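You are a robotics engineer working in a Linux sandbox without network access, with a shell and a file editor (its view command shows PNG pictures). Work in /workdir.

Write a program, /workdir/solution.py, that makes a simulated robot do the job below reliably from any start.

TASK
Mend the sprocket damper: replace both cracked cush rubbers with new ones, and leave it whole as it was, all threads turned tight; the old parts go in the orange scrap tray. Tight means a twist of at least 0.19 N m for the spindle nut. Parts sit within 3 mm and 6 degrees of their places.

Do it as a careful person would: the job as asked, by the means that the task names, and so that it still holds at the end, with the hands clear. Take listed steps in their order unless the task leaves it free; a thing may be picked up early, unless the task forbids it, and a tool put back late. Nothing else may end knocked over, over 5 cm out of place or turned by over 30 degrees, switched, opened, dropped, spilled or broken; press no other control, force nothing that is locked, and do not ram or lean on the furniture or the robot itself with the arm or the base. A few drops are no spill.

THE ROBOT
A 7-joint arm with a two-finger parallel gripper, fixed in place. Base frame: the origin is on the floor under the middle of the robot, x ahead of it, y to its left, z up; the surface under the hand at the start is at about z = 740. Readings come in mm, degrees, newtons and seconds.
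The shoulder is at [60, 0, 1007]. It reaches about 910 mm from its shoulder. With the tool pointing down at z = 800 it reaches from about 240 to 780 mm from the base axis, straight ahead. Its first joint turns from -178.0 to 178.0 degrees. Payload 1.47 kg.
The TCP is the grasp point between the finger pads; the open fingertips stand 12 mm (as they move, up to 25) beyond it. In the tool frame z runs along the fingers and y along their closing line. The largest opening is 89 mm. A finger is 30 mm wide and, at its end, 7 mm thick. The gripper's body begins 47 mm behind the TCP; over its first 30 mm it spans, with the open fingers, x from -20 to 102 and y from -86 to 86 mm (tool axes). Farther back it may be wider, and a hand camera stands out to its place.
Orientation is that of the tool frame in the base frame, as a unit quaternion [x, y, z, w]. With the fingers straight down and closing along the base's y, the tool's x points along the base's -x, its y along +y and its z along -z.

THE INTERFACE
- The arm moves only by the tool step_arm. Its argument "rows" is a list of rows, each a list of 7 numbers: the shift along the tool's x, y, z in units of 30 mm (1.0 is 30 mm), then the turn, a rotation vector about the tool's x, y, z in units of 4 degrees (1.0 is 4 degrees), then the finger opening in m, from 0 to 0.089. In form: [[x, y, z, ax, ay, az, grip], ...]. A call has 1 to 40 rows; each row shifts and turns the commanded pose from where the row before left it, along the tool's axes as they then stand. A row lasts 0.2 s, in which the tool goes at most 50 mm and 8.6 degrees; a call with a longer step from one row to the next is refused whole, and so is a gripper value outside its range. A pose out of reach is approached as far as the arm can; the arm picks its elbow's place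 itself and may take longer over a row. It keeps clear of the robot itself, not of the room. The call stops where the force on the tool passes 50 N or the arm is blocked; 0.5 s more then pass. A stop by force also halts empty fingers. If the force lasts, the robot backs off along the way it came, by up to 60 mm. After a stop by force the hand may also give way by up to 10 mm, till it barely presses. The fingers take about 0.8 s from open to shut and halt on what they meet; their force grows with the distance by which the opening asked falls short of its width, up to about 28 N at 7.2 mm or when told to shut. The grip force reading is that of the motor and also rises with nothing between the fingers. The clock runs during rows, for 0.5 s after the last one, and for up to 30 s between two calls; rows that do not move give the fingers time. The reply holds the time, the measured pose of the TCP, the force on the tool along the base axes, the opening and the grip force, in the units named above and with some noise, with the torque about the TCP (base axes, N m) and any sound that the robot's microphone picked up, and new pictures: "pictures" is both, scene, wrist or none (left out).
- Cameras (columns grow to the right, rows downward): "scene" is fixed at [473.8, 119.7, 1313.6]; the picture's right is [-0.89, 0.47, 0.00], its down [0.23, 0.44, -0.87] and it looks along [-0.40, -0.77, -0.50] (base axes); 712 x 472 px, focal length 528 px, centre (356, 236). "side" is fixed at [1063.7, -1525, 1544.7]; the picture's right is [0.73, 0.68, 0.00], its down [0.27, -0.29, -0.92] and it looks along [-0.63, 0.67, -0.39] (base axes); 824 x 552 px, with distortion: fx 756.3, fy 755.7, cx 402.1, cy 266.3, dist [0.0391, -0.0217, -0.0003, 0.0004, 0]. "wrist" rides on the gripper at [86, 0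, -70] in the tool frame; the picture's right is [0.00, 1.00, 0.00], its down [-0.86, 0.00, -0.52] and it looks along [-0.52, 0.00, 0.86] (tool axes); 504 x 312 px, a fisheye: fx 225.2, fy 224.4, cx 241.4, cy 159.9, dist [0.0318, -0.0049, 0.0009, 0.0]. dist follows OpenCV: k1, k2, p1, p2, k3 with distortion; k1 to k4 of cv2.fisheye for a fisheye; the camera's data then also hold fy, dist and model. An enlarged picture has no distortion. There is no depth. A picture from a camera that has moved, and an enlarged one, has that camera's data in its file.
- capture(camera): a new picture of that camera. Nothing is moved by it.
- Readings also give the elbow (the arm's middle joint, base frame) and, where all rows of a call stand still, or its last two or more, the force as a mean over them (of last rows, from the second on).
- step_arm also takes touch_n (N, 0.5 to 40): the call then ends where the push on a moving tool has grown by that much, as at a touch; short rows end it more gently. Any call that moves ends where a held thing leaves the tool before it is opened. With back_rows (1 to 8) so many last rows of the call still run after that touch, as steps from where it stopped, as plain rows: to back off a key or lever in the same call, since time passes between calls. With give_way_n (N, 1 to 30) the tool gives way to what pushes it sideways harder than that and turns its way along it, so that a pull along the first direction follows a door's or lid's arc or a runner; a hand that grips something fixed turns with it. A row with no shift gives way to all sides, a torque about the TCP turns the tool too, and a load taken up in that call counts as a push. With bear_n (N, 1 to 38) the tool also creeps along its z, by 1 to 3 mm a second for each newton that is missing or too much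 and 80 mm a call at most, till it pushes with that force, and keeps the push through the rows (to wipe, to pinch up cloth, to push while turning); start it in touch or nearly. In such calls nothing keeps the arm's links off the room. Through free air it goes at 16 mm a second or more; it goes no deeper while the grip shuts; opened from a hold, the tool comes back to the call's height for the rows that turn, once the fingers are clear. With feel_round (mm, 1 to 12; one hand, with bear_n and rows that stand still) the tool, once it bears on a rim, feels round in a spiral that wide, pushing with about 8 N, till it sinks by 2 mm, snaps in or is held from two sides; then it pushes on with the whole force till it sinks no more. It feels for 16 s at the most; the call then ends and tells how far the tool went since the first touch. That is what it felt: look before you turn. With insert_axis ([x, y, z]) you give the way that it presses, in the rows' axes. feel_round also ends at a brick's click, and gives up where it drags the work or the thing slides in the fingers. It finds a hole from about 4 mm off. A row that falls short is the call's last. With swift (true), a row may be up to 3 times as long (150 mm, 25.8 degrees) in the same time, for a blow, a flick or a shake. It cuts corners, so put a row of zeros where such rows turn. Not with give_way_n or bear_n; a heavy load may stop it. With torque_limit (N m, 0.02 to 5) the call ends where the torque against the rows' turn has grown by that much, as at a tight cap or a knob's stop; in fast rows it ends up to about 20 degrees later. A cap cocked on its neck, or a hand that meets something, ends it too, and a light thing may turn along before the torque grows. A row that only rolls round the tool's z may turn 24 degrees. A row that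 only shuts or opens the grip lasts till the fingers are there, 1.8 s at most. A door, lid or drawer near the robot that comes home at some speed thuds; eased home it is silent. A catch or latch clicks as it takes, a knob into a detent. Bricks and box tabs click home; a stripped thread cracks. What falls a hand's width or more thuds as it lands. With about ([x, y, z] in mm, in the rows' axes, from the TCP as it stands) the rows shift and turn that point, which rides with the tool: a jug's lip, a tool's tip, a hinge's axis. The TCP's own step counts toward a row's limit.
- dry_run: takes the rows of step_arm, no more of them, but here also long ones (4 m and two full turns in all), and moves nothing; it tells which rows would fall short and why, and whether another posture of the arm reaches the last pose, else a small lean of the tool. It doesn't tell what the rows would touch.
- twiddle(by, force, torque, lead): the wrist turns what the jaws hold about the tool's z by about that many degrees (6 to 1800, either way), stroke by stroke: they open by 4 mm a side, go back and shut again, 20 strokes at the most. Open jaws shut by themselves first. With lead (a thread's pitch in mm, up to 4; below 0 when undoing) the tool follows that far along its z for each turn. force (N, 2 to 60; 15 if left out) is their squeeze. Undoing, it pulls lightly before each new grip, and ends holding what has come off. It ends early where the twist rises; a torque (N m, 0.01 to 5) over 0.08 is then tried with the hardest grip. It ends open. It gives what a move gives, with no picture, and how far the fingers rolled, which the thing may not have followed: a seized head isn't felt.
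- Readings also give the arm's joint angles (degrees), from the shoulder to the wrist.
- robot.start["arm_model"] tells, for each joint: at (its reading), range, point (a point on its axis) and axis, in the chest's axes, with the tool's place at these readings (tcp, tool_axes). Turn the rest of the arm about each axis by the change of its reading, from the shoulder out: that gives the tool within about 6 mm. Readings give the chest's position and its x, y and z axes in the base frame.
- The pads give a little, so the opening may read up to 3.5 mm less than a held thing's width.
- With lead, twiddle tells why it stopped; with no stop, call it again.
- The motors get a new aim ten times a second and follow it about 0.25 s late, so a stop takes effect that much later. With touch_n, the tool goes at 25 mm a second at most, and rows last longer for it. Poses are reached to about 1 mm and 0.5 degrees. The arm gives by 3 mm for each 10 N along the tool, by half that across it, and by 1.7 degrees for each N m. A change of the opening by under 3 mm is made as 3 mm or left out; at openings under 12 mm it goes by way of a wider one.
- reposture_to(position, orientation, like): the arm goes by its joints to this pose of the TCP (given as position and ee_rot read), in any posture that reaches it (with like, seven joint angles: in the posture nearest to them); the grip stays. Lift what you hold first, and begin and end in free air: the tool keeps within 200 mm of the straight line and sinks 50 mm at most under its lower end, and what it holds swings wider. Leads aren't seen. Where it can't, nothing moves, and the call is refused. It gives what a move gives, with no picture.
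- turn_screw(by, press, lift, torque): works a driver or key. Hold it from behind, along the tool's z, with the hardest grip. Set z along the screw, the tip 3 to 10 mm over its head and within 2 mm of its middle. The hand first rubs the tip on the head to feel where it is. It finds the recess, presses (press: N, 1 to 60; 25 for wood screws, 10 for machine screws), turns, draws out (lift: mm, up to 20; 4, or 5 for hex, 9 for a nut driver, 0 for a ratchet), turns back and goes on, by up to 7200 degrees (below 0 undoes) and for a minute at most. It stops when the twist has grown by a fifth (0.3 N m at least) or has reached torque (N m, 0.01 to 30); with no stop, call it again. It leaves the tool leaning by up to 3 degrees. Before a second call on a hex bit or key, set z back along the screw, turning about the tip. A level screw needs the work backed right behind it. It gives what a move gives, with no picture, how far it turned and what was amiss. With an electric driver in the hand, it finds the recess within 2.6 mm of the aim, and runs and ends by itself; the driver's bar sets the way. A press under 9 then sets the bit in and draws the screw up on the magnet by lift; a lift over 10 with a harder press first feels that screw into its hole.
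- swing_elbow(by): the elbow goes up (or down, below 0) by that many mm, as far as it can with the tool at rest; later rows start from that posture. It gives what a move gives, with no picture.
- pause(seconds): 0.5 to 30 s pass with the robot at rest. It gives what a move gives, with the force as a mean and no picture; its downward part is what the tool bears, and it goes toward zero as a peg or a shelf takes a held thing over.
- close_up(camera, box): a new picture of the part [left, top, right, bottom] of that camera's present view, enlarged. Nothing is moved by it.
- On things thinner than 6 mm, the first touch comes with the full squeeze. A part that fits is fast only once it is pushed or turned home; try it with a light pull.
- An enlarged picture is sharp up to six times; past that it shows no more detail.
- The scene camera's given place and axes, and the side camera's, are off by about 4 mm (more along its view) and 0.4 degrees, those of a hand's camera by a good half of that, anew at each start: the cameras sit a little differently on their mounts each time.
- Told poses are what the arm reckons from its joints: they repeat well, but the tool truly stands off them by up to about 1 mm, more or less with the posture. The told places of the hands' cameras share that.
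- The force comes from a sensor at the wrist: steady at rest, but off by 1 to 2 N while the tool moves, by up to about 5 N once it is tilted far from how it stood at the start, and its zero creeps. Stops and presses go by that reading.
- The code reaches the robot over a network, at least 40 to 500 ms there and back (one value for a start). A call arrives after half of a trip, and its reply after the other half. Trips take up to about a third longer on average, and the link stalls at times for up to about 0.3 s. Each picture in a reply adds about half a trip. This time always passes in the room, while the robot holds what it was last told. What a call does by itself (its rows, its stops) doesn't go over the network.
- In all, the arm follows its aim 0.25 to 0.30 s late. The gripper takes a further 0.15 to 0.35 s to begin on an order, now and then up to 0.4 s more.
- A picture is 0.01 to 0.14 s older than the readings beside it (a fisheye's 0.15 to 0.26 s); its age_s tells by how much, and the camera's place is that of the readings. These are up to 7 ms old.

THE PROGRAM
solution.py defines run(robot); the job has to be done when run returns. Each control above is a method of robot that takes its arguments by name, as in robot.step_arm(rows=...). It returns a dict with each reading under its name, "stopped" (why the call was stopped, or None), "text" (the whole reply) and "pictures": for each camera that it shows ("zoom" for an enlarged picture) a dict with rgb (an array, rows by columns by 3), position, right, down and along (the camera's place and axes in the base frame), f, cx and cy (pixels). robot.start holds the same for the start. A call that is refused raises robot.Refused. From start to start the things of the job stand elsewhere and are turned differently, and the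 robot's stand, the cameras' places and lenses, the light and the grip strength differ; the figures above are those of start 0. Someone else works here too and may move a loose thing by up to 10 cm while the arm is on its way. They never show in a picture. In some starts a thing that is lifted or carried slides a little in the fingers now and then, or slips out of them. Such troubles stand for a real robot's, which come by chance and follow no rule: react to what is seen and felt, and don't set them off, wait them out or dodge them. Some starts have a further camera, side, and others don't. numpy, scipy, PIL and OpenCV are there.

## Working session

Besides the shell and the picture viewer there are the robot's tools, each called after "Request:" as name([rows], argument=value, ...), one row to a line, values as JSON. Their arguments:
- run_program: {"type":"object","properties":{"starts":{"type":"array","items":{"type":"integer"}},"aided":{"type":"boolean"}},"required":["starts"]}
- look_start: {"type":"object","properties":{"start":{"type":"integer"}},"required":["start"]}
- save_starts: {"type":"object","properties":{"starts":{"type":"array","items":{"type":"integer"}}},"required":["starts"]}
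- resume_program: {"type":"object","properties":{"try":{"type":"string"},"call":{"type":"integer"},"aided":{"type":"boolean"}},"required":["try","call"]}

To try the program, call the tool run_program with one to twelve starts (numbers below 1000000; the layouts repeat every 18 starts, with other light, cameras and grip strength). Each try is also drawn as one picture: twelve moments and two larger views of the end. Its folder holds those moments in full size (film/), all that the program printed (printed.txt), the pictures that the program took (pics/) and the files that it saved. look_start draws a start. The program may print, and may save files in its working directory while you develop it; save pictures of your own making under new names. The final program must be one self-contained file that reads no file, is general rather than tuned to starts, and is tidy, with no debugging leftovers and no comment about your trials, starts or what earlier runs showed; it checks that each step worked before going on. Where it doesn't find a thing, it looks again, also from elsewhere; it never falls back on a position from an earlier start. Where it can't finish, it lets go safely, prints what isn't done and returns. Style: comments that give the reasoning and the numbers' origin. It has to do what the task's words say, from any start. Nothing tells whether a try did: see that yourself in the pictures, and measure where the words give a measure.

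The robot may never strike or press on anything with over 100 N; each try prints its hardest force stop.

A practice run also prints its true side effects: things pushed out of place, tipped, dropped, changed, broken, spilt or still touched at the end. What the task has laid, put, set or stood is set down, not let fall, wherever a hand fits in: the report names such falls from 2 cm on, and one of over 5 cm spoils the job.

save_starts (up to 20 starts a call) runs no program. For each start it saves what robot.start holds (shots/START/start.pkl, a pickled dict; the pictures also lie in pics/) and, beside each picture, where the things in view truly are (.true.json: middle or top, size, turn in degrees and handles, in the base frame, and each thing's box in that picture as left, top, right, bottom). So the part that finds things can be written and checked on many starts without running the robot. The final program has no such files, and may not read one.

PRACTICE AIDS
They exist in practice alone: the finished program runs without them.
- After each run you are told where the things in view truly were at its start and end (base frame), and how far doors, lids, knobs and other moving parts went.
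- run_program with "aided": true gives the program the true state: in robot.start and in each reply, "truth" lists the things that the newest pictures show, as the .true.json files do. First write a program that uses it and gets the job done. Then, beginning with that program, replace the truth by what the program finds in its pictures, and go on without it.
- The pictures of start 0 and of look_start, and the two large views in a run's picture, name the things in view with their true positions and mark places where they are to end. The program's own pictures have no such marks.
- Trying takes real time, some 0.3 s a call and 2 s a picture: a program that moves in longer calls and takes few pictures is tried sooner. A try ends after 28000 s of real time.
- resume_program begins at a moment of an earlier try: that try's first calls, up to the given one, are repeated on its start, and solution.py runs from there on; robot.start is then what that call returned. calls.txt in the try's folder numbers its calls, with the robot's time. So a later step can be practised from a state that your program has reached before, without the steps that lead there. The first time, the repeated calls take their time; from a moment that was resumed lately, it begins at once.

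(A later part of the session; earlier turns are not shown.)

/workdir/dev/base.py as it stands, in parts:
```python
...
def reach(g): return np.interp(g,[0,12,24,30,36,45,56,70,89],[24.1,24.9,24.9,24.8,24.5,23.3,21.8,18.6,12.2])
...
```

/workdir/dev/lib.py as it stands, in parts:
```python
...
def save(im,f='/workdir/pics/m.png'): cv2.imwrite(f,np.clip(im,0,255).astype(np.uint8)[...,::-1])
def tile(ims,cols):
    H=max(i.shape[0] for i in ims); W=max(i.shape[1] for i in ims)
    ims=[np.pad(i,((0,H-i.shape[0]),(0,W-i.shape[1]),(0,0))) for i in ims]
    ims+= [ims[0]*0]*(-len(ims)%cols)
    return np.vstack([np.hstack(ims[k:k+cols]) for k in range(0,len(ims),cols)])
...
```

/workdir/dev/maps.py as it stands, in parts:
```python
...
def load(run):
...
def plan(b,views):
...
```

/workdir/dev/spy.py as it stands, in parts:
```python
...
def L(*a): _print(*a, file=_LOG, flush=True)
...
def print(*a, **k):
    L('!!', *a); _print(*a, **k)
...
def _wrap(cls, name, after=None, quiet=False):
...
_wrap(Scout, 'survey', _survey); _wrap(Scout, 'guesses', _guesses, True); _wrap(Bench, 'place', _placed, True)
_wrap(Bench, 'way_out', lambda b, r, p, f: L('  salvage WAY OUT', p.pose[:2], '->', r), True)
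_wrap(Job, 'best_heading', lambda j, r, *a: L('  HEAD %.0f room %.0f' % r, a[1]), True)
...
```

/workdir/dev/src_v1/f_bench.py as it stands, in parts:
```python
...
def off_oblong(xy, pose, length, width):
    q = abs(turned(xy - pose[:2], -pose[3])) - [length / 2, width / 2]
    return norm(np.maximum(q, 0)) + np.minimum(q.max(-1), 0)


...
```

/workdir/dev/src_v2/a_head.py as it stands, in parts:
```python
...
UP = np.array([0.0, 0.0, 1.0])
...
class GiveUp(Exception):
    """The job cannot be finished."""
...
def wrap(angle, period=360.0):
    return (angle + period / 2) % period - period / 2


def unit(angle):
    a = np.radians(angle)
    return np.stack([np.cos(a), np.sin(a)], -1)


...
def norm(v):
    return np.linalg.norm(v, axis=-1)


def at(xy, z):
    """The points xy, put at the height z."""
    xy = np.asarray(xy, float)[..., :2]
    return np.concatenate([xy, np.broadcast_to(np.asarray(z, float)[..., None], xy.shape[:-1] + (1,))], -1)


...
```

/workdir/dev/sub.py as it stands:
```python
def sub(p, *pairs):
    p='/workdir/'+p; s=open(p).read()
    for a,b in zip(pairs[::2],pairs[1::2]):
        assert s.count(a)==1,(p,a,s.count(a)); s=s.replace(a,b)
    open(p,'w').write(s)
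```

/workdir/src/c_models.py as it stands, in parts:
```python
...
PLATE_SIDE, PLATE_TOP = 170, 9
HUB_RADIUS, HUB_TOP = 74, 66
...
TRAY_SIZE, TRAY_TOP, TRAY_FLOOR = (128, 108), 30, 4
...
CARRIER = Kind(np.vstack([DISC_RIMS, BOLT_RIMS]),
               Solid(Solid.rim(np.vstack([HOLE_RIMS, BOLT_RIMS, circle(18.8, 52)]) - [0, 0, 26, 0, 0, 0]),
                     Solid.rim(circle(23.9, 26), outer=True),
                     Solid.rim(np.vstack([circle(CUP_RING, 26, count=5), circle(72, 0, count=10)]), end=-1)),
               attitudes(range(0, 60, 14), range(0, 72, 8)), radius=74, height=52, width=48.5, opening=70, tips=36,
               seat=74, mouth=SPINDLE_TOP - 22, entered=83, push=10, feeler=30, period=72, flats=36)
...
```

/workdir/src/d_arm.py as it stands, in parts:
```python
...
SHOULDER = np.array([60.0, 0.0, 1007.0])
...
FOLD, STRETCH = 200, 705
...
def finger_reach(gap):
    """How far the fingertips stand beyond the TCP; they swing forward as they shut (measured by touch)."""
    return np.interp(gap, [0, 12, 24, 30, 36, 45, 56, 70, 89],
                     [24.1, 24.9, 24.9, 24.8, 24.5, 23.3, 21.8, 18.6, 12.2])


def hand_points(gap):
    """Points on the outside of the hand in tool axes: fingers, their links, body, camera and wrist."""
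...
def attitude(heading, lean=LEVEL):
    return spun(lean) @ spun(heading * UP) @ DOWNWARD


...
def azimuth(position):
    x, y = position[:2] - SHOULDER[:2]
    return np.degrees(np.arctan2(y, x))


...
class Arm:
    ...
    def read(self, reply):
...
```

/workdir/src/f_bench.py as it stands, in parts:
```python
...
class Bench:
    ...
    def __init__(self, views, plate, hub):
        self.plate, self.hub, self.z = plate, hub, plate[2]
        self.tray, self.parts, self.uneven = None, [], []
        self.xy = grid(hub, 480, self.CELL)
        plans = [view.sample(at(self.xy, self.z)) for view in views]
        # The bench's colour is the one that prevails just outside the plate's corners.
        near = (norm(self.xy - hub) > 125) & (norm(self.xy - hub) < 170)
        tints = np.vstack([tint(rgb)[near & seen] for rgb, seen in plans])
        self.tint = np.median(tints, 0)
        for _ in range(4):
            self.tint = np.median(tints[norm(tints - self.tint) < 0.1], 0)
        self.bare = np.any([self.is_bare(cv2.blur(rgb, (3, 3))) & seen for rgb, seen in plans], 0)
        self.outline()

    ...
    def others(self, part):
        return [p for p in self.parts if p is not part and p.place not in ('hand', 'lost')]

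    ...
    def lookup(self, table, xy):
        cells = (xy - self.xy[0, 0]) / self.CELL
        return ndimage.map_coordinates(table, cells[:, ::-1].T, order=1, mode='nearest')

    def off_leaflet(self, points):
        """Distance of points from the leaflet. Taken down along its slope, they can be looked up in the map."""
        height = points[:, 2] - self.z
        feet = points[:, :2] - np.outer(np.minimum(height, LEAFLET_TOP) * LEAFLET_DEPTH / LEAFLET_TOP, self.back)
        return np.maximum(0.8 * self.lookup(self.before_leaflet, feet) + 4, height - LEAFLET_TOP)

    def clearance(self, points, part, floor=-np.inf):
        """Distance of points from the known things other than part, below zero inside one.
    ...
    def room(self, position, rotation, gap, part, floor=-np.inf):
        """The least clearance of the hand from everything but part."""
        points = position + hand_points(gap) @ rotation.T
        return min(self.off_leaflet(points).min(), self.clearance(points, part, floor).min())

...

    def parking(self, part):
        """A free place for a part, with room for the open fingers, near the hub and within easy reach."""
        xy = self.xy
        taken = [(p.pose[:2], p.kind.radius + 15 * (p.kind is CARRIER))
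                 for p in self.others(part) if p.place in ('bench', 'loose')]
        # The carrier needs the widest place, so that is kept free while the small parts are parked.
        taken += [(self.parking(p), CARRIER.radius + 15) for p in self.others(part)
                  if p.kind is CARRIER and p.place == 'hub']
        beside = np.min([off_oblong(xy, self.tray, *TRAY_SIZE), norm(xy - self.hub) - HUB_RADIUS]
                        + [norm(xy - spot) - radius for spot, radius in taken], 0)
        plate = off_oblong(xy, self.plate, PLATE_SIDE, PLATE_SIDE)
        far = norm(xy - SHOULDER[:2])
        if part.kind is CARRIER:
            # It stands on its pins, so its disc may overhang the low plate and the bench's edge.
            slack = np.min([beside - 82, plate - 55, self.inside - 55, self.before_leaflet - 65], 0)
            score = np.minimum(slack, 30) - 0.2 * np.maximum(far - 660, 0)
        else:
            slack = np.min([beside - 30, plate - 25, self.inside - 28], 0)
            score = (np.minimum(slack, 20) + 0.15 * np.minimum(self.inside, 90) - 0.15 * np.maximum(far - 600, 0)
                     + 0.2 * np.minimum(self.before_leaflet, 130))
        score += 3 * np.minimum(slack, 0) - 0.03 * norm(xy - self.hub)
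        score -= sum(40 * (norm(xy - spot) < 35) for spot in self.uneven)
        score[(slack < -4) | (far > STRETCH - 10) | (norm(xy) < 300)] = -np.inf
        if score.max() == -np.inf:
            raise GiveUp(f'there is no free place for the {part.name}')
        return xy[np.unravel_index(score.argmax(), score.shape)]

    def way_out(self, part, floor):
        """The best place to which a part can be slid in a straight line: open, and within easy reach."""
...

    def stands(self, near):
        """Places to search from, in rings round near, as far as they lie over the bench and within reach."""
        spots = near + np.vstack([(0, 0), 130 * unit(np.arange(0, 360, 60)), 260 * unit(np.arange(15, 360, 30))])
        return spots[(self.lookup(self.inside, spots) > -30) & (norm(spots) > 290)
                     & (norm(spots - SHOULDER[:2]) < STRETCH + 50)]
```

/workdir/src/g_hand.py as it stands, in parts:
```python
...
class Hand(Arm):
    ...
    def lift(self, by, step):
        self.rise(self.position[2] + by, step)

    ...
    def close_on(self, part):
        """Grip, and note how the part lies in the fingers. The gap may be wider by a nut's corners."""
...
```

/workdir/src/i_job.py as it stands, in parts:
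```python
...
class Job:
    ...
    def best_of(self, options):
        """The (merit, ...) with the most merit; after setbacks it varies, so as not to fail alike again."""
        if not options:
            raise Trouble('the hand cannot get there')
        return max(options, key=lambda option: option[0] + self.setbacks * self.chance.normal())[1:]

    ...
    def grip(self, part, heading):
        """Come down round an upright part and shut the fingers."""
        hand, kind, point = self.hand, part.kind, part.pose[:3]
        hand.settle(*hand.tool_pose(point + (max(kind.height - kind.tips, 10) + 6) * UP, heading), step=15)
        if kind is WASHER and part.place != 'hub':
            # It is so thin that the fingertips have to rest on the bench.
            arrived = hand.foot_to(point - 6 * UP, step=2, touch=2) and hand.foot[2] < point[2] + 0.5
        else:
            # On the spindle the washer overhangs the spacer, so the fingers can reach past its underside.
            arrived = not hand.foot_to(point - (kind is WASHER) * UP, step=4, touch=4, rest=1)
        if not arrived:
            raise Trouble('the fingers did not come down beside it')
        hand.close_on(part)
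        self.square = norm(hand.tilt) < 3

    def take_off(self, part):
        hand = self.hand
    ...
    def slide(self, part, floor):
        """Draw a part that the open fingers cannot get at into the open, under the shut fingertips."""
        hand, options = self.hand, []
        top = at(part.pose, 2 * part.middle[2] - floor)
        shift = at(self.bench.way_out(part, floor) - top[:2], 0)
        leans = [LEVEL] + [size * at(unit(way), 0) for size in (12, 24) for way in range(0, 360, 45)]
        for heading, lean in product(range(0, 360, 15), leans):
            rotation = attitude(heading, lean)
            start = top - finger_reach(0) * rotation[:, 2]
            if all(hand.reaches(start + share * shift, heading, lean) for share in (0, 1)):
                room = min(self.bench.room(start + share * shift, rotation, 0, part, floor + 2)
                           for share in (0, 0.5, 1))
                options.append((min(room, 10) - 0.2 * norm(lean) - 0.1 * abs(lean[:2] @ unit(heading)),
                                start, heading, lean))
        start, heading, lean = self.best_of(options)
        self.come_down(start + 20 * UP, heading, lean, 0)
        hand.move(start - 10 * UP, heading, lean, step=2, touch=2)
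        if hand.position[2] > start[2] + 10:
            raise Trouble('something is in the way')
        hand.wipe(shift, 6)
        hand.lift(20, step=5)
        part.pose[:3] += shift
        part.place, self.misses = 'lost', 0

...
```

```bash
cd /workdir && cat dev/maps.py dev/lib.py dev/build.sh; cat src/c_models.py; grep -E 'SURVEY|DROP|> (park|scrap|fit|slide)' runs/035_start7/log.txt | head -50 | cut -c1-200
```

```text
exec(open('/workdir/dev/lib.py').read())
import re
def load(run):
    line=[l for l in open(f'/workdir/runs/{run}/log.txt') if 'SURVEY' in l][0]
    nums=[float(x) for x in re.findall(r'-?\d+\.\d*',line)]
    z,mount,hub,tray,sp=nums[0],np.array(nums[1:7]),np.array(nums[7:9]),np.array(nums[9:13]),np.array(nums[13:17]).reshape(2,2)
    views=[]
    for f in sorted(glob.glob(f'/workdir/runs/{run}/pics/*_wrist.png'))[1:5]:
        p=json.load(open(f[:-3]+'json')); p['rgb']=cv2.imread(f)[...,::-1]; views.append(View(p,mount))
    plate=max((search(v,PLATE_RIMS,hub,z,3,1,np.arange(0,90,1.5)) for v in views),key=lambda s:s[1])[0]
    b=Bench(views,plate,hub); b.tray=tray
    stack=[Part(n,K[n],[*hub,z+K[n].seat,0],'hub') for n in ('nut','washer','spacer','carrier')]
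    b.parts=stack+[Part('new rubber',RUBBER,[*s,z,0],'bench') for s in sp]; b.outline()
    return b,views
def plan(b,views):
    im=np.median([v.sample(at(b.xy,b.z))[0] for v in views],0)
    im[abs(b.inside)<=4]=(255,255,0); im[abs(b.before_leaflet)<=4]=(255,0,0)
    far=norm(b.xy-SHOULDER[:2]); im[(abs(far-600)<2)|(abs(far-705)<2)]=(0,200,255)
    im=cv2.resize(im,None,fx=1.5,fy=1.5)
    for p,c in zip(b.parts,[(0,0,255),(255,160,0),(255,255,255),(0,0,0),(0,255,0),(0,255,0)]):
        cv2.circle(im,tuple(((p.pose[:2]-b.xy[0,0])/4*1.5).astype(int).tolist()),int(p.kind.radius/4*1.5),c,2)
    a=np.degrees(np.arctan2(*b.back[::-1]))
    M=cv2.getRotationMatrix2D((180,180),a+90,1); return cv2.warpAffine(im,M,(360,360))[70:260,40:340]
if __name__=='__main__':
    ims=[]
    for s in range(100,118):
        run=sorted(glob.glob(f'/workdir/runs/03[03]_start{s}'))[-1].split('/')[-1]
        b,views=load(run)
        out=[]
        for p in b.parts[:4]:
            xy=b.parking(p); p.pose[:3]=[*xy,b.z]; p.place='bench'; out.append('%s far %.0f in %.0f leaf %.0f'%(p.name[0],norm(xy-SHOULDER[:2]),b.lookup(b.inside,xy[None])[0],b.lookup(b.before_leaflet,xy[None])[0]))
        print(s,' | '.join(out)); ims.append(plan(b,views))
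    save(tile(ims,4))
import glob,pickle,sys,time,json,os
for _f in sorted(glob.glob('/workdir/src/*.py')): exec(compile(open(_f).read(),_f,'exec'))
np.set_printoptions(precision=2,suppress=True,linewidth=170)
def tr(r,name): return [t for t in r['truth'] if name in t['name']]
def save(im,f='/workdir/pics/m.png'): cv2.imwrite(f,np.clip(im,0,255).astype(np.uint8)[...,::-1])
def tile(ims,cols):
    H=max(i.shape[0] for i in ims); W=max(i.shape[1] for i in ims)
    ims=[np.pad(i,((0,H-i.shape[0]),(0,W-i.shape[1]),(0,0))) for i in ims]
    ims+= [ims[0]*0]*(-len(ims)%cols)
    return np.vstack([np.hstack(ims[k:k+cols]) for k in range(0,len(ims),cols)])
def data(run):
    D=pickle.load(open(f'/workdir/runs/{run}/data.pkl','rb'))
    for d in D:
        for p in d['pics']: p['rgb']=cv2.imdecode(p['rgb'],1)
    return D
K={'nut':NUT,'washer':WASHER,'spacer':SPACER,'carrier':CARRIER,'new rubber':RUBBER,'cracked rubber':RUBBER,'sound rubber':RUBBER}
def bench_of(d):
    b=Bench.__new__(Bench); e=d['bench']; b.plate,b.hub,b.tray=e['plate'],e['hub'],e['tray']; b.z=b.plate[2]; b.parts=[]; b.uneven=[]
    for name,pose,place,seat,me in e['parts']:
        p=Part(name,K[name],pose,place); p.seat=seat; b.parts.append(p)
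        if me: part=p
    s=Scout.__new__(Scout); s.bench=b
    return s,part,[View(p,d['mount']) for p in d['pics']]
def draw(v,kind,m,r,size=45):
    p,_,_=kind.solid.contour(v,m,r); c=v.project(m); s=norm(v.project(m+[size/2,0,0])-c)*2
    sc=240/s; M=np.array([[sc,0,120-sc*c[0]],[0,sc,120-sc*c[1]]]); im=cv2.warpAffine(v.rgb,M,(240,240),flags=cv2.INTER_CUBIC)
    for u in v.project(p): cv2.circle(im,tuple(np.round((u-c)*sc+120).astype(int).tolist()),1,(255,0,0),-1)
    return im
cd /workdir; if [ "$1" = final ]; then cat src/*.py > solution.py; else cat src/*.py dev/spy.py > solution.py; fi; python -m py_compile solution.py && wc -l solution.py


# ------------------------------------------------------------------------------------------------
# The damper and its parts. Outlines are measured in enlarged pictures, heights by touch, and widths
# between the fingers. Heights count from the bench, those within a model from the part's underside.

PLATE_SIDE, PLATE_TOP = 170, 9
HUB_RADIUS, HUB_TOP = 74, 66
SPINDLE_RADIUS, SPINDLE_TOP = 8, 166.6
CUP_RING, CUP_TOP = 44, 77
FIFTHS = 72.0 * np.arange(5)
DISC_TOP, BOSS_RADIUS = 31, 25
TRAY_SIZE, TRAY_TOP, TRAY_FLOOR = (128, 108), 30, 4
LEAFLET_DEPTH, LEAFLET_TOP = 193, 265
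PITCH = 1.5

PLATE_RIMS = polygon(4, PLATE_SIDE, 4, count=16)
TIP_RIM = circle(4.3, 0, count=24)
# The tray is orange all over, so its outline is the far rim and the near foot.
TRAY_OUTLINE = np.vstack([oblong(130, 110, TRAY_TOP, -1), oblong(*TRAY_SIZE, 1, 1)])
# Five holes and the boss. The five bolt heads stand over the pins, and so over the cups.
HOLE_RIMS = np.vstack([circle(8.3, 30, 48.8 * unit(a + 36), 14) for a in FIFTHS])
DISC_RIMS = np.vstack([HOLE_RIMS, circle(23.9, 52), circle(18.8, 52)])
BOLT_RIMS = np.vstack([circle(6.9, 34, CUP_RING * unit(a), 8) for a in FIFTHS])


def ring(outer, bore, wall, rounded=False):
    return Solid(wall, *[Solid.rim(bore, end) for end in (1, -1)],
                 *[Solid.rim(outer, end, True, rounded) for end in (1, -1)])


def attitudes(tilts, yaws=(0,)):
    """Rotations about 15 degrees apart at each tilt; at 90 degrees the part lies on a flat."""
    return [spun(at(unit(way), 0) * tilt) @ spun((yaw if tilt < 90 else way + 30) * UP)
            for tilt in tilts for yaw in (yaws if tilt < 90 else yaws[:1])
            for way in np.arange(0, 360 if tilt < 90 else 180, 15 / max(np.sin(np.radians(tilt)), 1 / 24))]


@dataclass(eq=False)
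class Kind:
    rims: np.ndarray    # its edges when it stands upright
    solid: Solid        # its edges in any attitude
    attitudes: list     # the attitudes to search after a fall
    radius: float
    height: float
    width: float        # the finger gap on it
    opening: float      # the gap with which the fingers go round it
    tips: float         # the fingertips' height over its underside, as low as its seat leaves room
    seat: float         # the height of its underside when it is fitted
    mouth: float        # that height where it first meets the spindle or the cup
    entered: float      # below that height it has gone on
    push: float         # the force with which it is felt into place
    feeler: float = 21  # the gap with which the fingers touch its top, astride the spindle
    period: float = 0   # the turn after which it looks the same, if it isn't round
    flats: float = 0    # the turn from one pair of gripping faces to the next

    @property
    def yaws(self):
        return np.arange(0, self.period or 1, 4.0)


TILTS = (0, 22, 45, 68, 90)
# The spindle's end is plain, so the nut slides 12 mm down it before its thread begins.
NUT = Kind(np.vstack([polygon(6, 23.9, 15, count=6), circle(7.8, 15, count=24)]),
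           ring(polygon(6, 23.9, 7.5, count=4), circle(7.8, 7.5, count=16), Solid.wall(23.9, 15, 6)),
           attitudes(TILTS, (0, 20, 40)), radius=14, height=15, width=24, opening=40, tips=2.5,
           seat=146, mouth=SPINDLE_TOP, entered=160, push=8, period=60, flats=60)
THREAD_START = 155
WASHER = Kind(np.vstack([circle(17.75, 4), circle(8.3, 4, count=24)]),
              ring(circle(17.75, 2), circle(8.3, 2, count=18), Solid.wall(35.5, 4)),
              attitudes(TILTS[:-1]), radius=18, height=4, width=35, opening=50, tips=0.3,
              seat=142, mouth=SPINDLE_TOP, entered=150, push=6)
SPACER = Kind(np.vstack([circle(12.6, 16), circle(8.3, 16, count=30)]),
              ring(circle(12.6, 8, count=28), circle(8.3, 8, count=18), Solid.wall(25.2, 16)),
              attitudes(TILTS), radius=13, height=16, width=25.5, opening=40, tips=3,
              seat=126, mouth=SPINDLE_TOP, entered=135, push=6)
# The carrier is held by its boss, which grips like a ten-sided prism; its bore begins 22 mm over its pins' ends.
CARRIER = Kind(np.vstack([DISC_RIMS, BOLT_RIMS]),
               Solid(Solid.rim(np.vstack([HOLE_RIMS, BOLT_RIMS, circle(18.8, 52)]) - [0, 0, 26, 0, 0, 0]),
                     Solid.rim(circle(23.9, 26), outer=True),
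                     Solid.rim(np.vstack([circle(CUP_RING, 26, count=5), circle(72, 0, count=10)]), end=-1)),
               attitudes(range(0, 60, 14), range(0, 72, 8)), radius=74, height=52, width=48.5, opening=70, tips=36,
               seat=74, mouth=SPINDLE_TOP - 22, entered=83, push=10, feeler=30, period=72, flats=36)
# A rubber gives by 3.5 mm in the grip, and is held above its cup's rim.
RUBBER = Kind(np.vstack([circle(15, 23.3), circle(7, 26, count=18), circle(15, 0, side=1)]),
              ring(circle(14.5, 11.5, count=32), circle(7, 13, count=16), Solid.wall(30, 21), rounded=True),
              attitudes(TILTS), radius=15, height=26, width=26.5, opening=42, tips=14,
              seat=HUB_TOP, mouth=CUP_TOP, entered=73, push=15, feeler=0)


class Part:
    """place is one of: hub (on the spindle or in a cup), home (fitted there and checked), bench (parked),
    tray, hand, lost, loose (found upright on the bench) and astray (found anywhere or anyhow else)."""

    def __init__(self, name, kind, pose, place, worn=False):
        self.name, self.kind, self.place, self.worn = name, kind, place, worn
        self.pose, self.lean = np.array(pose, float), LEVEL
        self.seat = self.pose.copy() if place == 'hub' else None

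    @property
    def middle(self):
        return self.pose[:3] + self.kind.height / 2 * UP

    @property
    def rotation(self):
        return spun(self.lean) @ spun(self.pose[3] * UP)

    def seen_at(self, pose, lean=LEVEL):
        """A picture gives the yaw only up to the part's symmetry, so take the one nearest to the last."""
        yaw = self.pose[3] + wrap(pose[3] - self.pose[3], self.kind.period) if self.kind.period else 0
        self.pose, self.lean = np.array([*pose[:3], yaw]), lean


def tint(rgb):
    """Red against green and yellow against blue, apart from brightness."""
    r, g, b = np.moveaxis(rgb + 6, -1, 0)
    return np.stack([r - g, (r + g) / 2 - b], -1) / (r + g + b)[..., None] * 3


def yellow(rgb):
    t = tint(rgb)
    return (t[..., 1] > 0.55) & (t[..., 0] > 0) & (t[..., 0] < 0.55 * t[..., 1])


def orange(rgb):
    t = tint(rgb)
    return (t[..., 0] > 0.6) & (t[..., 1] > 0.5)


def ring_colours(view, pose, radii, height):
    xy = pose[:2] + np.multiply.outer(np.asarray(radii, float), unit(np.arange(0, 360, 4)))
    return view.sample(at(xy, pose[2] + height))[0].reshape(-1, 3)


def damper_guesses(view, bench):
    """(pose, score) of the sprocket at each place within reach where a yellow plate seems to ring a hub."""
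    xy = grid((0, 0), 850, 5)
    rgb, seen = view.sample(at(xy, bench))
    r = norm(grid((0, 0), 160, 5))
    plate = ((r > 70) & (r < 105)) - 0.5 * ((r > 125) & (r < 160))
    score = cv2.filter2D((yellow(rgb) & seen).astype(np.float32), -1, plate.astype(np.float32))
    score *= (norm(xy) < 780) & (norm(xy) > 250)
    return [search(view, CARRIER.rims, xy[cell], bench + CARRIER.seat, 60, 1.5, CARRIER.yaws)
            for cell in peaks(score, 17, 4) if score[cell] > 20]


def tray_in(view, centre, bench, half):
    """(pose, score) of the orange patch of the tray's size; the outline tells it from an orange rag."""
    xy = grid(centre, half, 3)
    rgb, seen = view.sample(at(xy, bench + 25))
    mask = (orange(rgb) & seen).astype(np.float32)
    share = cv2.blur(mask, (35, 35)) - cv2.blur(mask, (71, 71))
    if share.max() < 0.25:
        return None, 0
    guess = xy[np.unravel_index(share.argmax(), share.shape)]
    view = view.masked(orange)
    pose, score = search(view, TRAY_OUTLINE, guess, bench, 36, 2, np.arange(0, 180, 3.0))
    return refined(view, TRAY_OUTLINE, pose, (3, 2)), score
  SURVEY z 740.5 mount [1.3 2.3 1.5 0.3 0.2 0.1] hub [435.6 480. ] [ 0.6 -0. ] tray [445.8 293.1 740.5 121.9] spares [(array([291.6, 330. ]), 'bench'), (array([248.1, 219. ]), 'bench')]
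  DROP nut behind [535.5 440.  782. ]
!! nut: DROP
> slide nut #58 t299
> slide nut #106 t415
> slide nut #154 t525
> slide nut #204 t637
> park nut #237 t732
  DROP washer far [362.6 679.9 743.5]
!! washer: DROP
> park washer #284 t849
  DROP spacer corner [500.  275.5 775.7]
!! spacer: DROP
> slide spacer #349 t984
> park spacer #384 t1079
> park carrier #401 t1114
> scrap cracked rubber #426 t1158
> scrap cracked rubber #445 t1196
> fit new rubber #467 t1235
> fit new rubber #500 t1295
> fit carrier #529 t1350
> fit spacer #582 t1462
  DROP washer wall [511.  336.3 742.5]
!! washer: DROP
> fit washer #633 t1582
> park nut #653 t1628
> park nut #669 t1666
> park nut #685 t1702
> park nut #702 t1741
> park nut #719 t1779
> park nut #736 t1818
> park nut #753 t1857
> park nut #769 t1894
> park nut #784 t1930
> park nut #801 t1969
> park nut #818 t2007
> park nut #835 t2045
> park nut #850 t2081
> park nut #866 t2119
> park nut #883 t2158
> park nut #900 t2196
> park nut #917 t2235
> park nut #932 t2271
> park nut #949 t2310
> park nut #966 t2349
```

```bash
cd /workdir && cat > dev/r1.py <<'EOF'
__name__='x'
exec(open('/workdir/dev/maps.py').read())
b,views=load('035_start7')
print('back',b.back,'plate',b.plate)
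nut,washer,spacer,carrier=b.parts[:4]
for p in (washer,spacer,carrier): p.place='home'
b.parts[4].place=b.parts[5].place='lost'
nut.pose=np.array([304.4,479.6,740.5,-39.9]); nut.place='bench'
for h in range(50,410,60):
    pos=nut.pose[:3]+(finger_reach(24)+2.5)*UP
    pts=pos+hand_points(40)@attitude(h).T
    a,c=b.off_leaflet(pts),b.clearance(pts,nut)
    print(h,'leaf %.1f'%a.min(),hand_points(40)[a.argmin()],pts[a.argmin()],'things %.1f'%c.min(),hand_points(40)[c.argmin()])
save(cv2.resize(plan(b,views),None,fx=3,fy=3))
EOF
python dev/r1.py; grep -E 'HEAD.*room (-|[0-9] )' runs/033*/log.txt | wc -l;  grep -E 'HEAD.*room' runs/033*/log.txt | wc -l
```

```text
back [ 1.   -0.03] plate [432.6 480.  740.5  88.5]
50 leaf 176.7 [15.   27.   23.97] [334.73 473.74 743.93] things 0.4 [ 28.  52. -47.]
110 leaf 176.6 [-15.    27.    23.97] [334.9  474.74 743.93] things -2.1 [  0.  67. -42.]
170 leaf 188.2 [-15.    27.    23.97] [323.86 503.59 743.93] things 0.4 [-58.  20. -78.]
230 leaf 176.7 [-15.   -27.    23.97] [334.73 473.74 743.93] things 0.4 [-28. -52. -47.]
290 leaf 176.6 [ 15.   -27.    23.97] [334.9  474.74 743.93] things -2.1 [  0. -67. -42.]
350 leaf 165.8 [106. -13. -62.] [411.05 474.   829.9 ] things -15.6 [ 89.  13. -62.]
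61
245
```

View /workdir/pics/m.png

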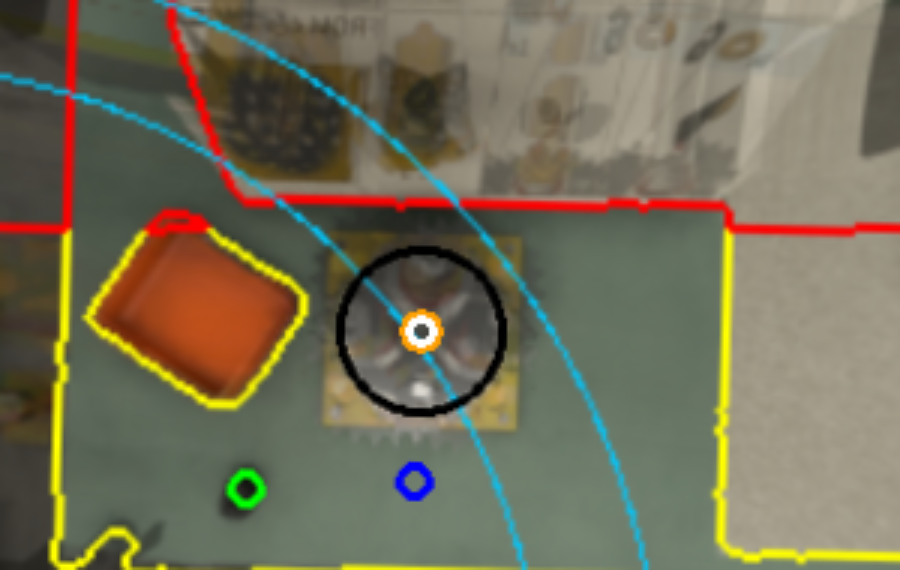

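```bash
cd /workdir && grep -E '^!!|DROP|FOUND|WAY|> (salvage|slide)' runs/035_start2/log.txt | cut -c1-170 | head -24; grep -m1 -A12 '> slide' runs/035_start2/log.txt | cut -c1-200; grep SURVEY runs/035_start2/log.txt; grep "DROP? nut" runs/035_start12/log.txt; diff dev/src_v2/f_bench.py src/f_bench.py | head -90
```

```text
  DROP nut behind [530.6 370.9 782. ]
!! nut: DROP
  FOUND nut score 0.85 astray [528.9 369.8 753.8] tilt 53 ('true', [529.0, 368.0, 754.0], 53, 'err', array([-0.1,  1.8, -0.2]))
> salvage nut #56 t288
> slide nut #56 t288
  salvage WAY OUT [528.9 369.8] -> [519.3 372.4]
  FOUND nut score 0.89 astray [527.8 368.7 753.2] tilt 60 ('true', [528.0, 367.0, 754.0], 60, 'err', array([-0.2,  1.7, -0.8]))
> salvage nut #81 t350
> slide nut #81 t350
  salvage WAY OUT [527.8 368.7] -> [519.2 373.7]
  FOUND nut score 0.77 astray [526.1 364.7 750.9] tilt 90 ('true', [526.0, 363.0, 752.0], 90, 'err', array([ 0.1,  1.7, -1.1]))
> salvage nut #107 t408
> slide nut #107 t408
  salvage WAY OUT [526.1 364.7] -> [511.9 378.8]
  FOUND nut score 0.78 astray [526.  364.8 751. ] tilt 90 ('true', [526.0, 363.0, 752.0], 90, 'err', array([ 0. ,  1.8, -1. ]))
> salvage nut #133 t474
> slide nut #133 t474
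  salvage WAY OUT [526.  364.8] -> [511.9 378.9]
!! nut: something is in the way
  FOUND nut score 0.77 astray [526.1 364.8 751.3] tilt 90 ('true', [526.0, 363.0, 752.0], 90, 'err', array([ 0.1,  1.8, -0.7]))
> salvage nut #158 t534
> slide nut #158 t534
  salvage WAY OUT [526.1 364.8] -> [511.9 378.9]
  FOUND nut score 0.79 astray [526.1 364.7 751.5] tilt 90 ('true', [526.0, 363.0, 752.0], 90, 'err', array([ 0.1,  1.7, -0.5]))
> slide nut #56 t288
  salvage WAY OUT [528.9 369.8] -> [519.3 372.4]
      #57 t296 step 35  [532.3, 372.6, 964.3] F [0.1, 0.7, 0.1] gap 0.0 18.8 q1 +11 q7 138.3 ez 1193  
      #58 t303 step 31 {'touch_n': 5} [531.5, 372.9, 811.7] F [0.3, 0.2, -0.1] gap 0.0 18.9 q1 +14 q7 136.5 ez 1170  
      #59 t304 step 2  [532.0, 373.1, 812.4] F [0.3, 0.4, -0.3] gap 0.0 18.8 q1 +14 q7 136.5 ez 1171  
      #60 t306 step 16 {'touch_n': 2} [531.6, 373.7, 800.4] F [-0.1, -0.3, 0.3] gap 0.0 19.2 q1 +14 q7 136.4 ez 1167 row 8: TOUCH now lies on the row's line, as far along as the 
      #61 t308 step 4 {'bear_n': 6} [521.2, 374.7, 792.9] F [0.6, 0.6, 5.7] gap 0.0 18.9 q1 +14 q7 136.9 ez 1172  
      #62 t310 step 5  [520.3, 374.1, 808.8] F [0.1, 0.3, 0.0] gap 0.0 18.8 q1 +14 q7 137.1 ez 1179  
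      #63 t316 step 15 {'touch_n': 20} [521.2, 374.7, 954.3] F [0.5, 0.2, -0.1] gap 0.0 18.5 q1 +13 q7 138.4 ez 1203  
> find nut #63 t316
> hunt nut #63 t316
      #64 t318 step 5  [526.4, 334.0, 984.5] F [0.0, 0.0, -0.2] gap 88.9 0.0 q1 +15 q7 112.2 ez 1263  
      #65 t319 step 2  [525.9, 332.8, 985.4] F [0.0, 0.3, -0.1] gap 88.9 0.0 q1 +15 q7 111.9 ez 1264  
  SURVEY z 740.5 mount [ 1.2  2.1  2.4 -0.  -0.1 -0.1] hub [463.5 294.8] [0.5 1.8] tray [556.2 128.6 740.5 130.9] spares [(array([408. , 132.8]), 'bench'), (array([420. ,  56.3]), 'bench')]
  DROP? nut tilt 180
31c31
<         What bites into it is taken for something tall, as the leaflet is; past its edge is free air."""
---
>         The leaflet stands behind the plate, on the side where that top ends first."""
39,40c39,41
<         corners = cv2.convexHull(np.argwhere(top)[:, ::-1].astype(np.int32))
<         hull = cv2.fillConvexPoly(np.zeros(top.shape, np.uint8), corners, 1)
---
>         self.back = min(unit(self.plate[3] + 90.0 * np.arange(4)),
>                         key=lambda way: top[norm(self.xy - self.hub - 200 * way) < 80].mean())
>         before = top | ((self.xy - self.hub) @ self.back < 90)
42,43c43
<         self.inside = self.CELL * (distance(top) - distance(~top))
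<         self.before_wall = self.inside + 1.2 * self.CELL * distance(hull == 0)
---
>         self.inside, self.before_leaflet = (self.CELL * (distance(a) - distance(~a)) for a in (top, before))
48a49,54
>     def off_leaflet(self, points):
>         """Distance of points from the leaflet. Taken down along its slope, they can be looked up in the map."""
>         height = points[:, 2] - self.z
>         feet = points[:, :2] - np.outer(np.minimum(height, LEAFLET_TOP) * LEAFLET_DEPTH / LEAFLET_TOP, self.back)
>         return np.maximum(0.8 * self.lookup(self.before_leaflet, feet) + 4, height - LEAFLET_TOP)
> 
65,71c71,74
<     def room(self, position, rotation, part, floor=-np.inf):
<         """The least clearance of the hand, opened for part. The leaflet leans back by over 30 degrees,
<         which lets the wrist, 65 mm in radius, stand some 70 mm past its foot."""
<         points = position + hand_points(part.kind.opening) @ rotation.T
<         wall = 0.87 * self.lookup(self.before_wall, points[:, :2]) + 0.5 * (points[:, 2] - self.z) + 6
<         wrist = self.lookup(self.inside, (position - WRIST_LENGTH * rotation[:, 2])[None, :2]) + 70
<         return min(wall.min(), wrist.min(), self.clearance(points, part, floor).min())
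---
>     def room(self, position, rotation, gap, part, floor=-np.inf):
>         """The least clearance of the hand from everything but part."""
>         points = position + hand_points(gap) @ rotation.T
>         return min(self.off_leaflet(points).min(), self.clearance(points, part, floor).min())
120a124
>         far = norm(xy - SHOULDER[:2])
123,124c127,128
<             slack = np.min([beside - 82, plate - 55, self.inside - 55, self.before_wall - 50], 0)
<             score = np.minimum(slack, 30)
---
>             slack = np.min([beside - 82, plate - 55, self.inside - 55, self.before_leaflet - 65], 0)
>             score = np.minimum(slack, 30) - 0.2 * np.maximum(far - 660, 0)
127,129c131,133
<             score = np.minimum(slack, 25) + 0.15 * np.minimum(self.inside, 110)
<         far = norm(xy - SHOULDER[:2])
<         score += 3 * np.minimum(slack, 0) - 0.03 * norm(xy - self.hub) - 0.2 * np.maximum(far - 660, 0)
---
>             score = (np.minimum(slack, 20) + 0.15 * np.minimum(self.inside, 90) - 0.15 * np.maximum(far - 600, 0)
>                      + 0.2 * np.minimum(self.before_leaflet, 130))
>         score += 3 * np.minimum(slack, 0) - 0.03 * norm(xy - self.hub)
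134a139,148
> 
>     def way_out(self, part, floor):
>         """The best place to which a part can be slid in a straight line: open, and within easy reach."""
>         spots = part.pose[:2] + np.multiply.outer(np.arange(0, 81, 10), unit(np.arange(0, 360, 15))).reshape(-1, 2)
>         free = np.minimum(self.clearance(at(spots, floor + 1), part, floor + 2), self.lookup(self.inside, spots))
>         least = np.minimum.accumulate(free.reshape(9, -1)).ravel()
>         score = (np.minimum(free, 50) + 0.3 * np.minimum(self.lookup(self.before_leaflet, spots), 100)
>                  - np.maximum(norm(spots - SHOULDER[:2]) - 680, 0) - 0.05 * norm(spots - spots[0]))
>         score[(least < min(free[0], part.kind.radius) - 3) | (norm(spots - spots[0]) == 0)] = -np.inf
>         return spots[score.argmax()]
```

```bash
cd /workdir && cat dev/sub.py && python - <<'EOF'
import re
s=open('src/f_bench.py').read()
a=s.index('    def parking(self, part):'); b=s.index('    def stands(self, near):')
new='''    def ease(self, part):
        """Maps of how well the hand gets at a part in each place: the slack left to the open fingers, and a
        score that also favours being near the hub, well clear of the edge and the leaflet, and in easy reach."""
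        xy = self.xy
        taken = [(p.pose[:2], p.kind.radius + 15 * (p.kind is CARRIER))
                 for p in self.others(part) if p.place in ('bench', 'loose', 'tray')]
        # The carrier needs the widest place, so that is kept free while the small parts are parked.
        taken += [(self.parking(p), CARRIER.radius + 15) for p in self.others(part)
                  if p.kind is CARRIER and p.place == 'hub']
        beside = np.min([abs(off_oblong(xy, self.tray, *TRAY_SIZE))]
                        + [norm(xy - spot) - radius for spot, radius in taken], 0)
        plate = off_oblong(xy, self.plate, PLATE_SIDE, PLATE_SIDE)
        hub, far = norm(xy - self.hub) - HUB_RADIUS, norm(xy - SHOULDER[:2])
        if part.kind is CARRIER:
            # It stands on its pins, so its disc may overhang the low plate and the bench's edge.
            slack = np.min([beside - 82, hub - 82, plate - 55, self.inside - 55, self.before_leaflet - 65], 0)
            score = np.minimum(slack, 30) - 0.2 * np.maximum(far - 660, 0)
        else:
            # The hub, with the carrier on it, is tall enough to meet the gripper's body.
            slack = np.min([beside - 30, hub - 60, plate - 25, self.inside - 28], 0)
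            score = (np.minimum(slack, 20) + 0.15 * np.minimum(self.inside, 90) - 0.15 * np.maximum(far - 600, 0)
                     + 0.2 * np.minimum(self.before_leaflet, 130) - np.maximum(far - 680, 0))
        return slack, score + 3 * np.minimum(slack, 0) - 0.03 * hub

    def parking(self, part):
        xy = self.xy
        slack, score = self.ease(part)
        score -= sum(40 * (norm(xy - spot) < 35) for spot in self.shunned)
        score[(slack < -4) | (off_oblong(xy, self.tray, *TRAY_SIZE) < 0)
              | (norm(xy - SHOULDER[:2]) > STRETCH - 10) | (norm(xy) < 300)] = -np.inf
        if score.max() == -np.inf:
            raise GiveUp(f'there is no free place for the {part.name}')
        return xy[np.unravel_index(score.argmax(), score.shape)]

    def ways_out(self, part, floor):
        """(merit, place) for the places to which a part can be slid in a straight line."""
        spots = part.pose[:2] + np.multiply.outer(np.arange(0, 111, 5), unit(np.arange(0, 360, 10))).reshape(-1, 2)
        free = np.minimum(self.clearance(at(spots, floor + 1), part, floor + 2), self.lookup(self.inside, spots))
        least = np.minimum.accumulate(free.reshape(-1, 36)).ravel()
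        length = norm(spots - spots[0])
        passable = (least > min(free[0], part.kind.radius) - 3) & (length > 12)
        merit = 0.3 * self.lookup(self.ease(part)[1], spots) - 0.02 * length
        return list(zip(merit[passable], spots[passable]))

'''
s=s[:a]+new+s[b:]
s=s.replace('self.uneven','self.shunned')
open('src/f_bench.py','w').write(s)
j=open('src/i_job.py').read().replace('.uneven','.shunned')
j=j.replace("shift = at(self.bench.way_out(part, floor) - top[:2], 0)","shift = at(self.best_of(self.bench.ways_out(part, floor))[0] - top[:2], 0)")
j=j.replace("""        hand.close_on(part)
        self.square = False
        hand.lift(20, step=4)""","""        hand.close_on(part)
        self.square = False
        self.bench.shunned.append(part.pose[:2].copy())
        hand.lift(20, step=4)""")
open('src/i_job.py','w').write(j)
p=open('dev/spy.py').read()
p=p.replace("_wrap(Bench, 'way_out', lambda b, r, p, f: L('  salvage WAY OUT', p.pose[:2], '->', r), True)","_wrap(Arm, 'wipe', lambda h, r, s, p: L('  salvage WAY OUT', s), True)")
open('dev/spy.py','w').write(p)
EOF
sed -i 's/b.uneven/b.shunned/' dev/lib.py
cat > dev/r2.py <<'EOF'
__name__='x'
exec(open('/workdir/dev/maps.py').read())
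# worst room over the nut's yaw at each parking place, at the time when the part is fetched back
ims=[]
for s in range(100,118):
    run=sorted(glob.glob(f'/workdir/runs/03[03]_start{s}'))[-1].split('/')[-1]
    b,views=load(run); out=[]
    for p in b.parts[:4]:
        xy=b.parking(p); p.pose[:3]=[*xy,b.z]; p.place='bench'
    ims.append(plan(b,views))
    spares=b.parts[4:]; b.parts=b.parts[:4]
    for p in b.parts[::-1]:
        k=p.kind; pos=p.pose[:3]+(finger_reach(k.width)+k.tips)*UP
        hs=np.arange(0,360,5); rooms=np.array([b.room(pos,attitude(h),k.opening,p) if abs(wrap(azimuth(pos)-h))<160 else -99 for h in hs])
        step=int((k.flats or 5)//5); w=min(rooms[o::step].max() for o in range(step))
        xy=p.pose[:2]
        out.append('%s room %2.0f far %.0f in %3.0f'%(p.name[0],w,norm(xy-SHOULDER[:2]),b.lookup(b.inside,xy[None])[0]))
        p.pose=p.seat.copy(); p.place='home'
    print(s,' | '.join(out))
save(tile(ims,4))
EOF
python dev/r2.py
```

```text
def sub(p, *pairs):
    p='/workdir/'+p; s=open(p).read()
    for a,b in zip(pairs[::2],pairs[1::2]):
        assert s.count(a)==1,(p,a,s.count(a)); s=s.replace(a,b)
    open(p,'w').write(s)
100 c room 76 far 629 in  88 | s room 26 far 493 in  80 | w room 36 far 448 in 103 | n room 14 far 420 in  81
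101 c room 54 far 595 in  60 | s room 22 far 470 in 140 | w room 29 far 368 in  64 | n room 70 far 415 in  84
102 c room 53 far 521 in  65 | s room 19 far 401 in 111 | w room 89 far 425 in  40 | n room 19 far 646 in  79
103 c room 75 far 634 in  88 | s room 36 far 497 in  72 | w room 32 far 323 in  88 | n room 12 far 375 in  92
104 c room 71 far 498 in  93 | s room 29 far 489 in  48 | w room 28 far 471 in  74 | n room 19 far 548 in  76
105 c room 72 far 417 in  80 | s room 32 far 539 in  40 | w room 36 far 619 in  48 | n room 20 far 554 in  80
106 c room 53 far 680 in  65 | s room 31 far 502 in  59 | w room 21 far 435 in  91 | n room 11 far 469 in 133
107 c room 41 far 460 in  71 | s room 27 far 515 in  40 | w room 20 far 623 in  43 | n room  1 far 591 in  99
108 c room 51 far 663 in  64 | s room 56 far 542 in  44 | w room 38 far 392 in  48 | n room 21 far 427 in  84
109 c room 75 far 659 in  92 | s room 29 far 396 in  80 | w room 26 far 456 in  86 | n room 18 far 458 in 136
110 c room 73 far 442 in  96 | s room 34 far 429 in  59 | w room 27 far 348 in  59 | n room 21 far 349 in  74
111 c room 54 far 652 in  65 | s room 35 far 449 in  48 | w room 42 far 528 in  59 | n room 20 far 402 in 105
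112 c room 71 far 468 in  93 | s room 27 far 512 in  62 | w room 28 far 461 in  74 | n room 25 far 612 in 105
113 c room 75 far 656 in  89 | s room 27 far 504 in  60 | w room 25 far 455 in  84 | n room 19 far 457 in 139
114 c room 74 far 629 in  92 | s room 23 far 420 in  72 | w room 13 far 417 in 108 | n room 12 far 420 in  92
115 c room 74 far 682 in  84 | s room 27 far 527 in  60 | w room 35 far 387 in  94 | n room 19 far 468 in  84
116 c room 74 far 682 in  88 | s room 28 far 538 in  60 | w room 28 far 380 in 108 | n room 13 far 448 in 124
117 c room 75 far 563 in  89 | s room 26 far 435 in  64 | w room 41 far 477 in  80 | n room 14 far 453 in  84
```

View /workdir/pics/m.png

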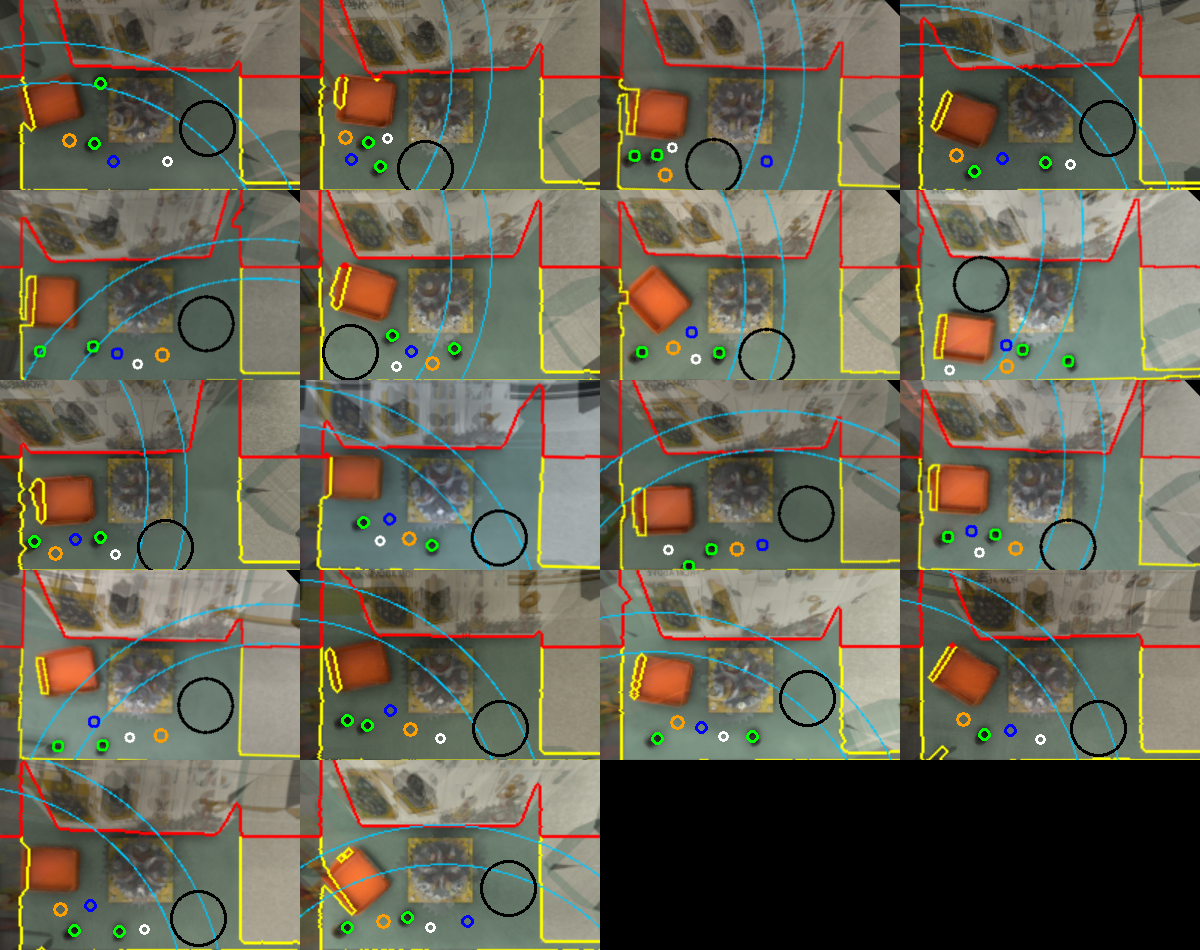

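```bash
cd /workdir && cat > dev/r1.py <<'EOF'
__name__='x'
exec(open('/workdir/dev/maps.py').read())
b,views=load('030_start107')
nut=b.parts[0]; xy=b.parking(nut); nut.pose[:3]=[*xy,b.z]; nut.place='bench'
print(xy,norm(xy-b.hub),off_oblong(xy,b.tray,*TRAY_SIZE),azimuth(xy))
b.parts=b.parts[:4]
for h in range(0,360,15):
    pos=nut.pose[:3]+(finger_reach(24)+2.5)*UP
    pts=pos+hand_points(40)@attitude(h).T
    a,c=b.off_leaflet(pts),b.clearance(pts,nut)
    print(h,'leaf %.1f'%a.min(),'things %.1f'%c.min(),hand_points(40)[c.argmin()])
EOF
python dev/r1.py
```

```text
[180.2 578.3] 148.86235252742716 32.5161992349658 78.25822186861349
0 leaf 167.9 things -15.6 [106.  13. -62.]
15 leaf 166.8 things -15.6 [106.  13. -62.]
30 leaf 167.0 things 2.2 [106.  13. -62.]
45 leaf 168.6 things 6.4 [15. 34. 12.]
60 leaf 167.7 things 6.5 [ 0. 34. 12.]
75 leaf 166.8 things 4.6 [-15. -34.  12.]
90 leaf 167.1 things -1.4 [-15. -34.  12.]
105 leaf 168.9 things 0.1 [-15.   -27.    23.97]
120 leaf 172.5 things -0.4 [  0. -34.  12.]
135 leaf 177.5 things -1.0 [  0. -34.  12.]
150 leaf 175.3 things -1.9 [-15. -34.  12.]
165 leaf 170.8 things -1.3 [  0. -34.  12.]
180 leaf 167.9 things -0.2 [ 15.   -27.    23.97]
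195 leaf 166.8 things -1.3 [ 15. -34.  12.]
210 leaf 167.0 things 2.8 [ 15. -34.  12.]
225 leaf 168.6 things 6.4 [-15. -34.  12.]
240 leaf 167.7 things 6.5 [  0. -34.  12.]
255 leaf 166.8 things 4.6 [15. 34. 12.]
270 leaf 167.1 things -1.4 [15. 34. 12.]
285 leaf 165.2 things 0.1 [15.   27.   23.97]
300 leaf 157.6 things -0.4 [ 0. 34. 12.]
315 leaf 155.9 things -1.0 [ 0. 34. 12.]
330 leaf 155.9 things -15.6 [106. -13. -62.]
345 leaf 160.1 things -15.6 [106.  13. -62.]
```

```bash
cd /workdir && python - <<'EOF'
exec(open('dev/sub.py').read())
sub('src/f_bench.py','score + 3 * np.minimum(slack, 0) - 0.03 * hub','score + 3 * np.minimum(slack - 10, 0) - 0.03 * hub')
EOF
python dev/r2.py
```

```text
100 c room 76 far 629 in  88 | s room 26 far 493 in  80 | w room 36 far 448 in 103 | n room 14 far 420 in  81
101 c room 54 far 687 in  64 | s room 17 far 481 in 132 | w room 79 far 415 in  84 | n room 23 far 532 in  88
102 c room 53 far 521 in  65 | s room 17 far 680 in 139 | w room 89 far 425 in  40 | n room 19 far 646 in  79
103 c room 75 far 634 in  88 | s room 36 far 497 in  72 | w room 32 far 323 in  88 | n room 12 far 375 in  92
104 c room 71 far 498 in  93 | s room 29 far 489 in  48 | w room 28 far 471 in  74 | n room 19 far 548 in  76
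105 c room 72 far 417 in  80 | s room 32 far 539 in  40 | w room 36 far 619 in  48 | n room 20 far 554 in  80
106 c room 53 far 680 in  65 | s room 31 far 502 in  59 | w room 21 far 435 in  91 | n room 11 far 469 in 133
107 c room 51 far 357 in  62 | s room 27 far 515 in  40 | w room 35 far 623 in  43 | n room  6 far 487 in 113
108 c room 51 far 663 in  64 | s room 56 far 542 in  44 | w room 38 far 392 in  48 | n room 21 far 427 in  84
109 c room 75 far 659 in  92 | s room 29 far 396 in  80 | w room 26 far 456 in  86 | n room 18 far 458 in 136
110 c room 73 far 442 in  96 | s room 34 far 429 in  59 | w room 27 far 348 in  59 | n room 21 far 349 in  74
111 c room 54 far 652 in  65 | s room 35 far 449 in  48 | w room 42 far 528 in  59 | n room 20 far 402 in 105
112 c room 71 far 468 in  93 | s room 27 far 512 in  62 | w room 28 far 461 in  74 | n room 25 far 612 in 105
113 c room 75 far 656 in  89 | s room 27 far 504 in  60 | w room 25 far 455 in  84 | n room 19 far 457 in 139
114 c room 74 far 629 in  92 | s room 23 far 420 in  72 | w room 13 far 417 in 108 | n room 12 far 420 in  92
115 c room 74 far 682 in  84 | s room 27 far 527 in  60 | w room 35 far 387 in  94 | n room 19 far 468 in  84
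116 c room 74 far 682 in  88 | s room 28 far 538 in  60 | w room 28 far 380 in 108 | n room 13 far 448 in 124
117 c room 75 far 563 in  89 | s room 26 far 435 in  64 | w room 41 far 477 in  80 | n room 14 far 453 in  84
```

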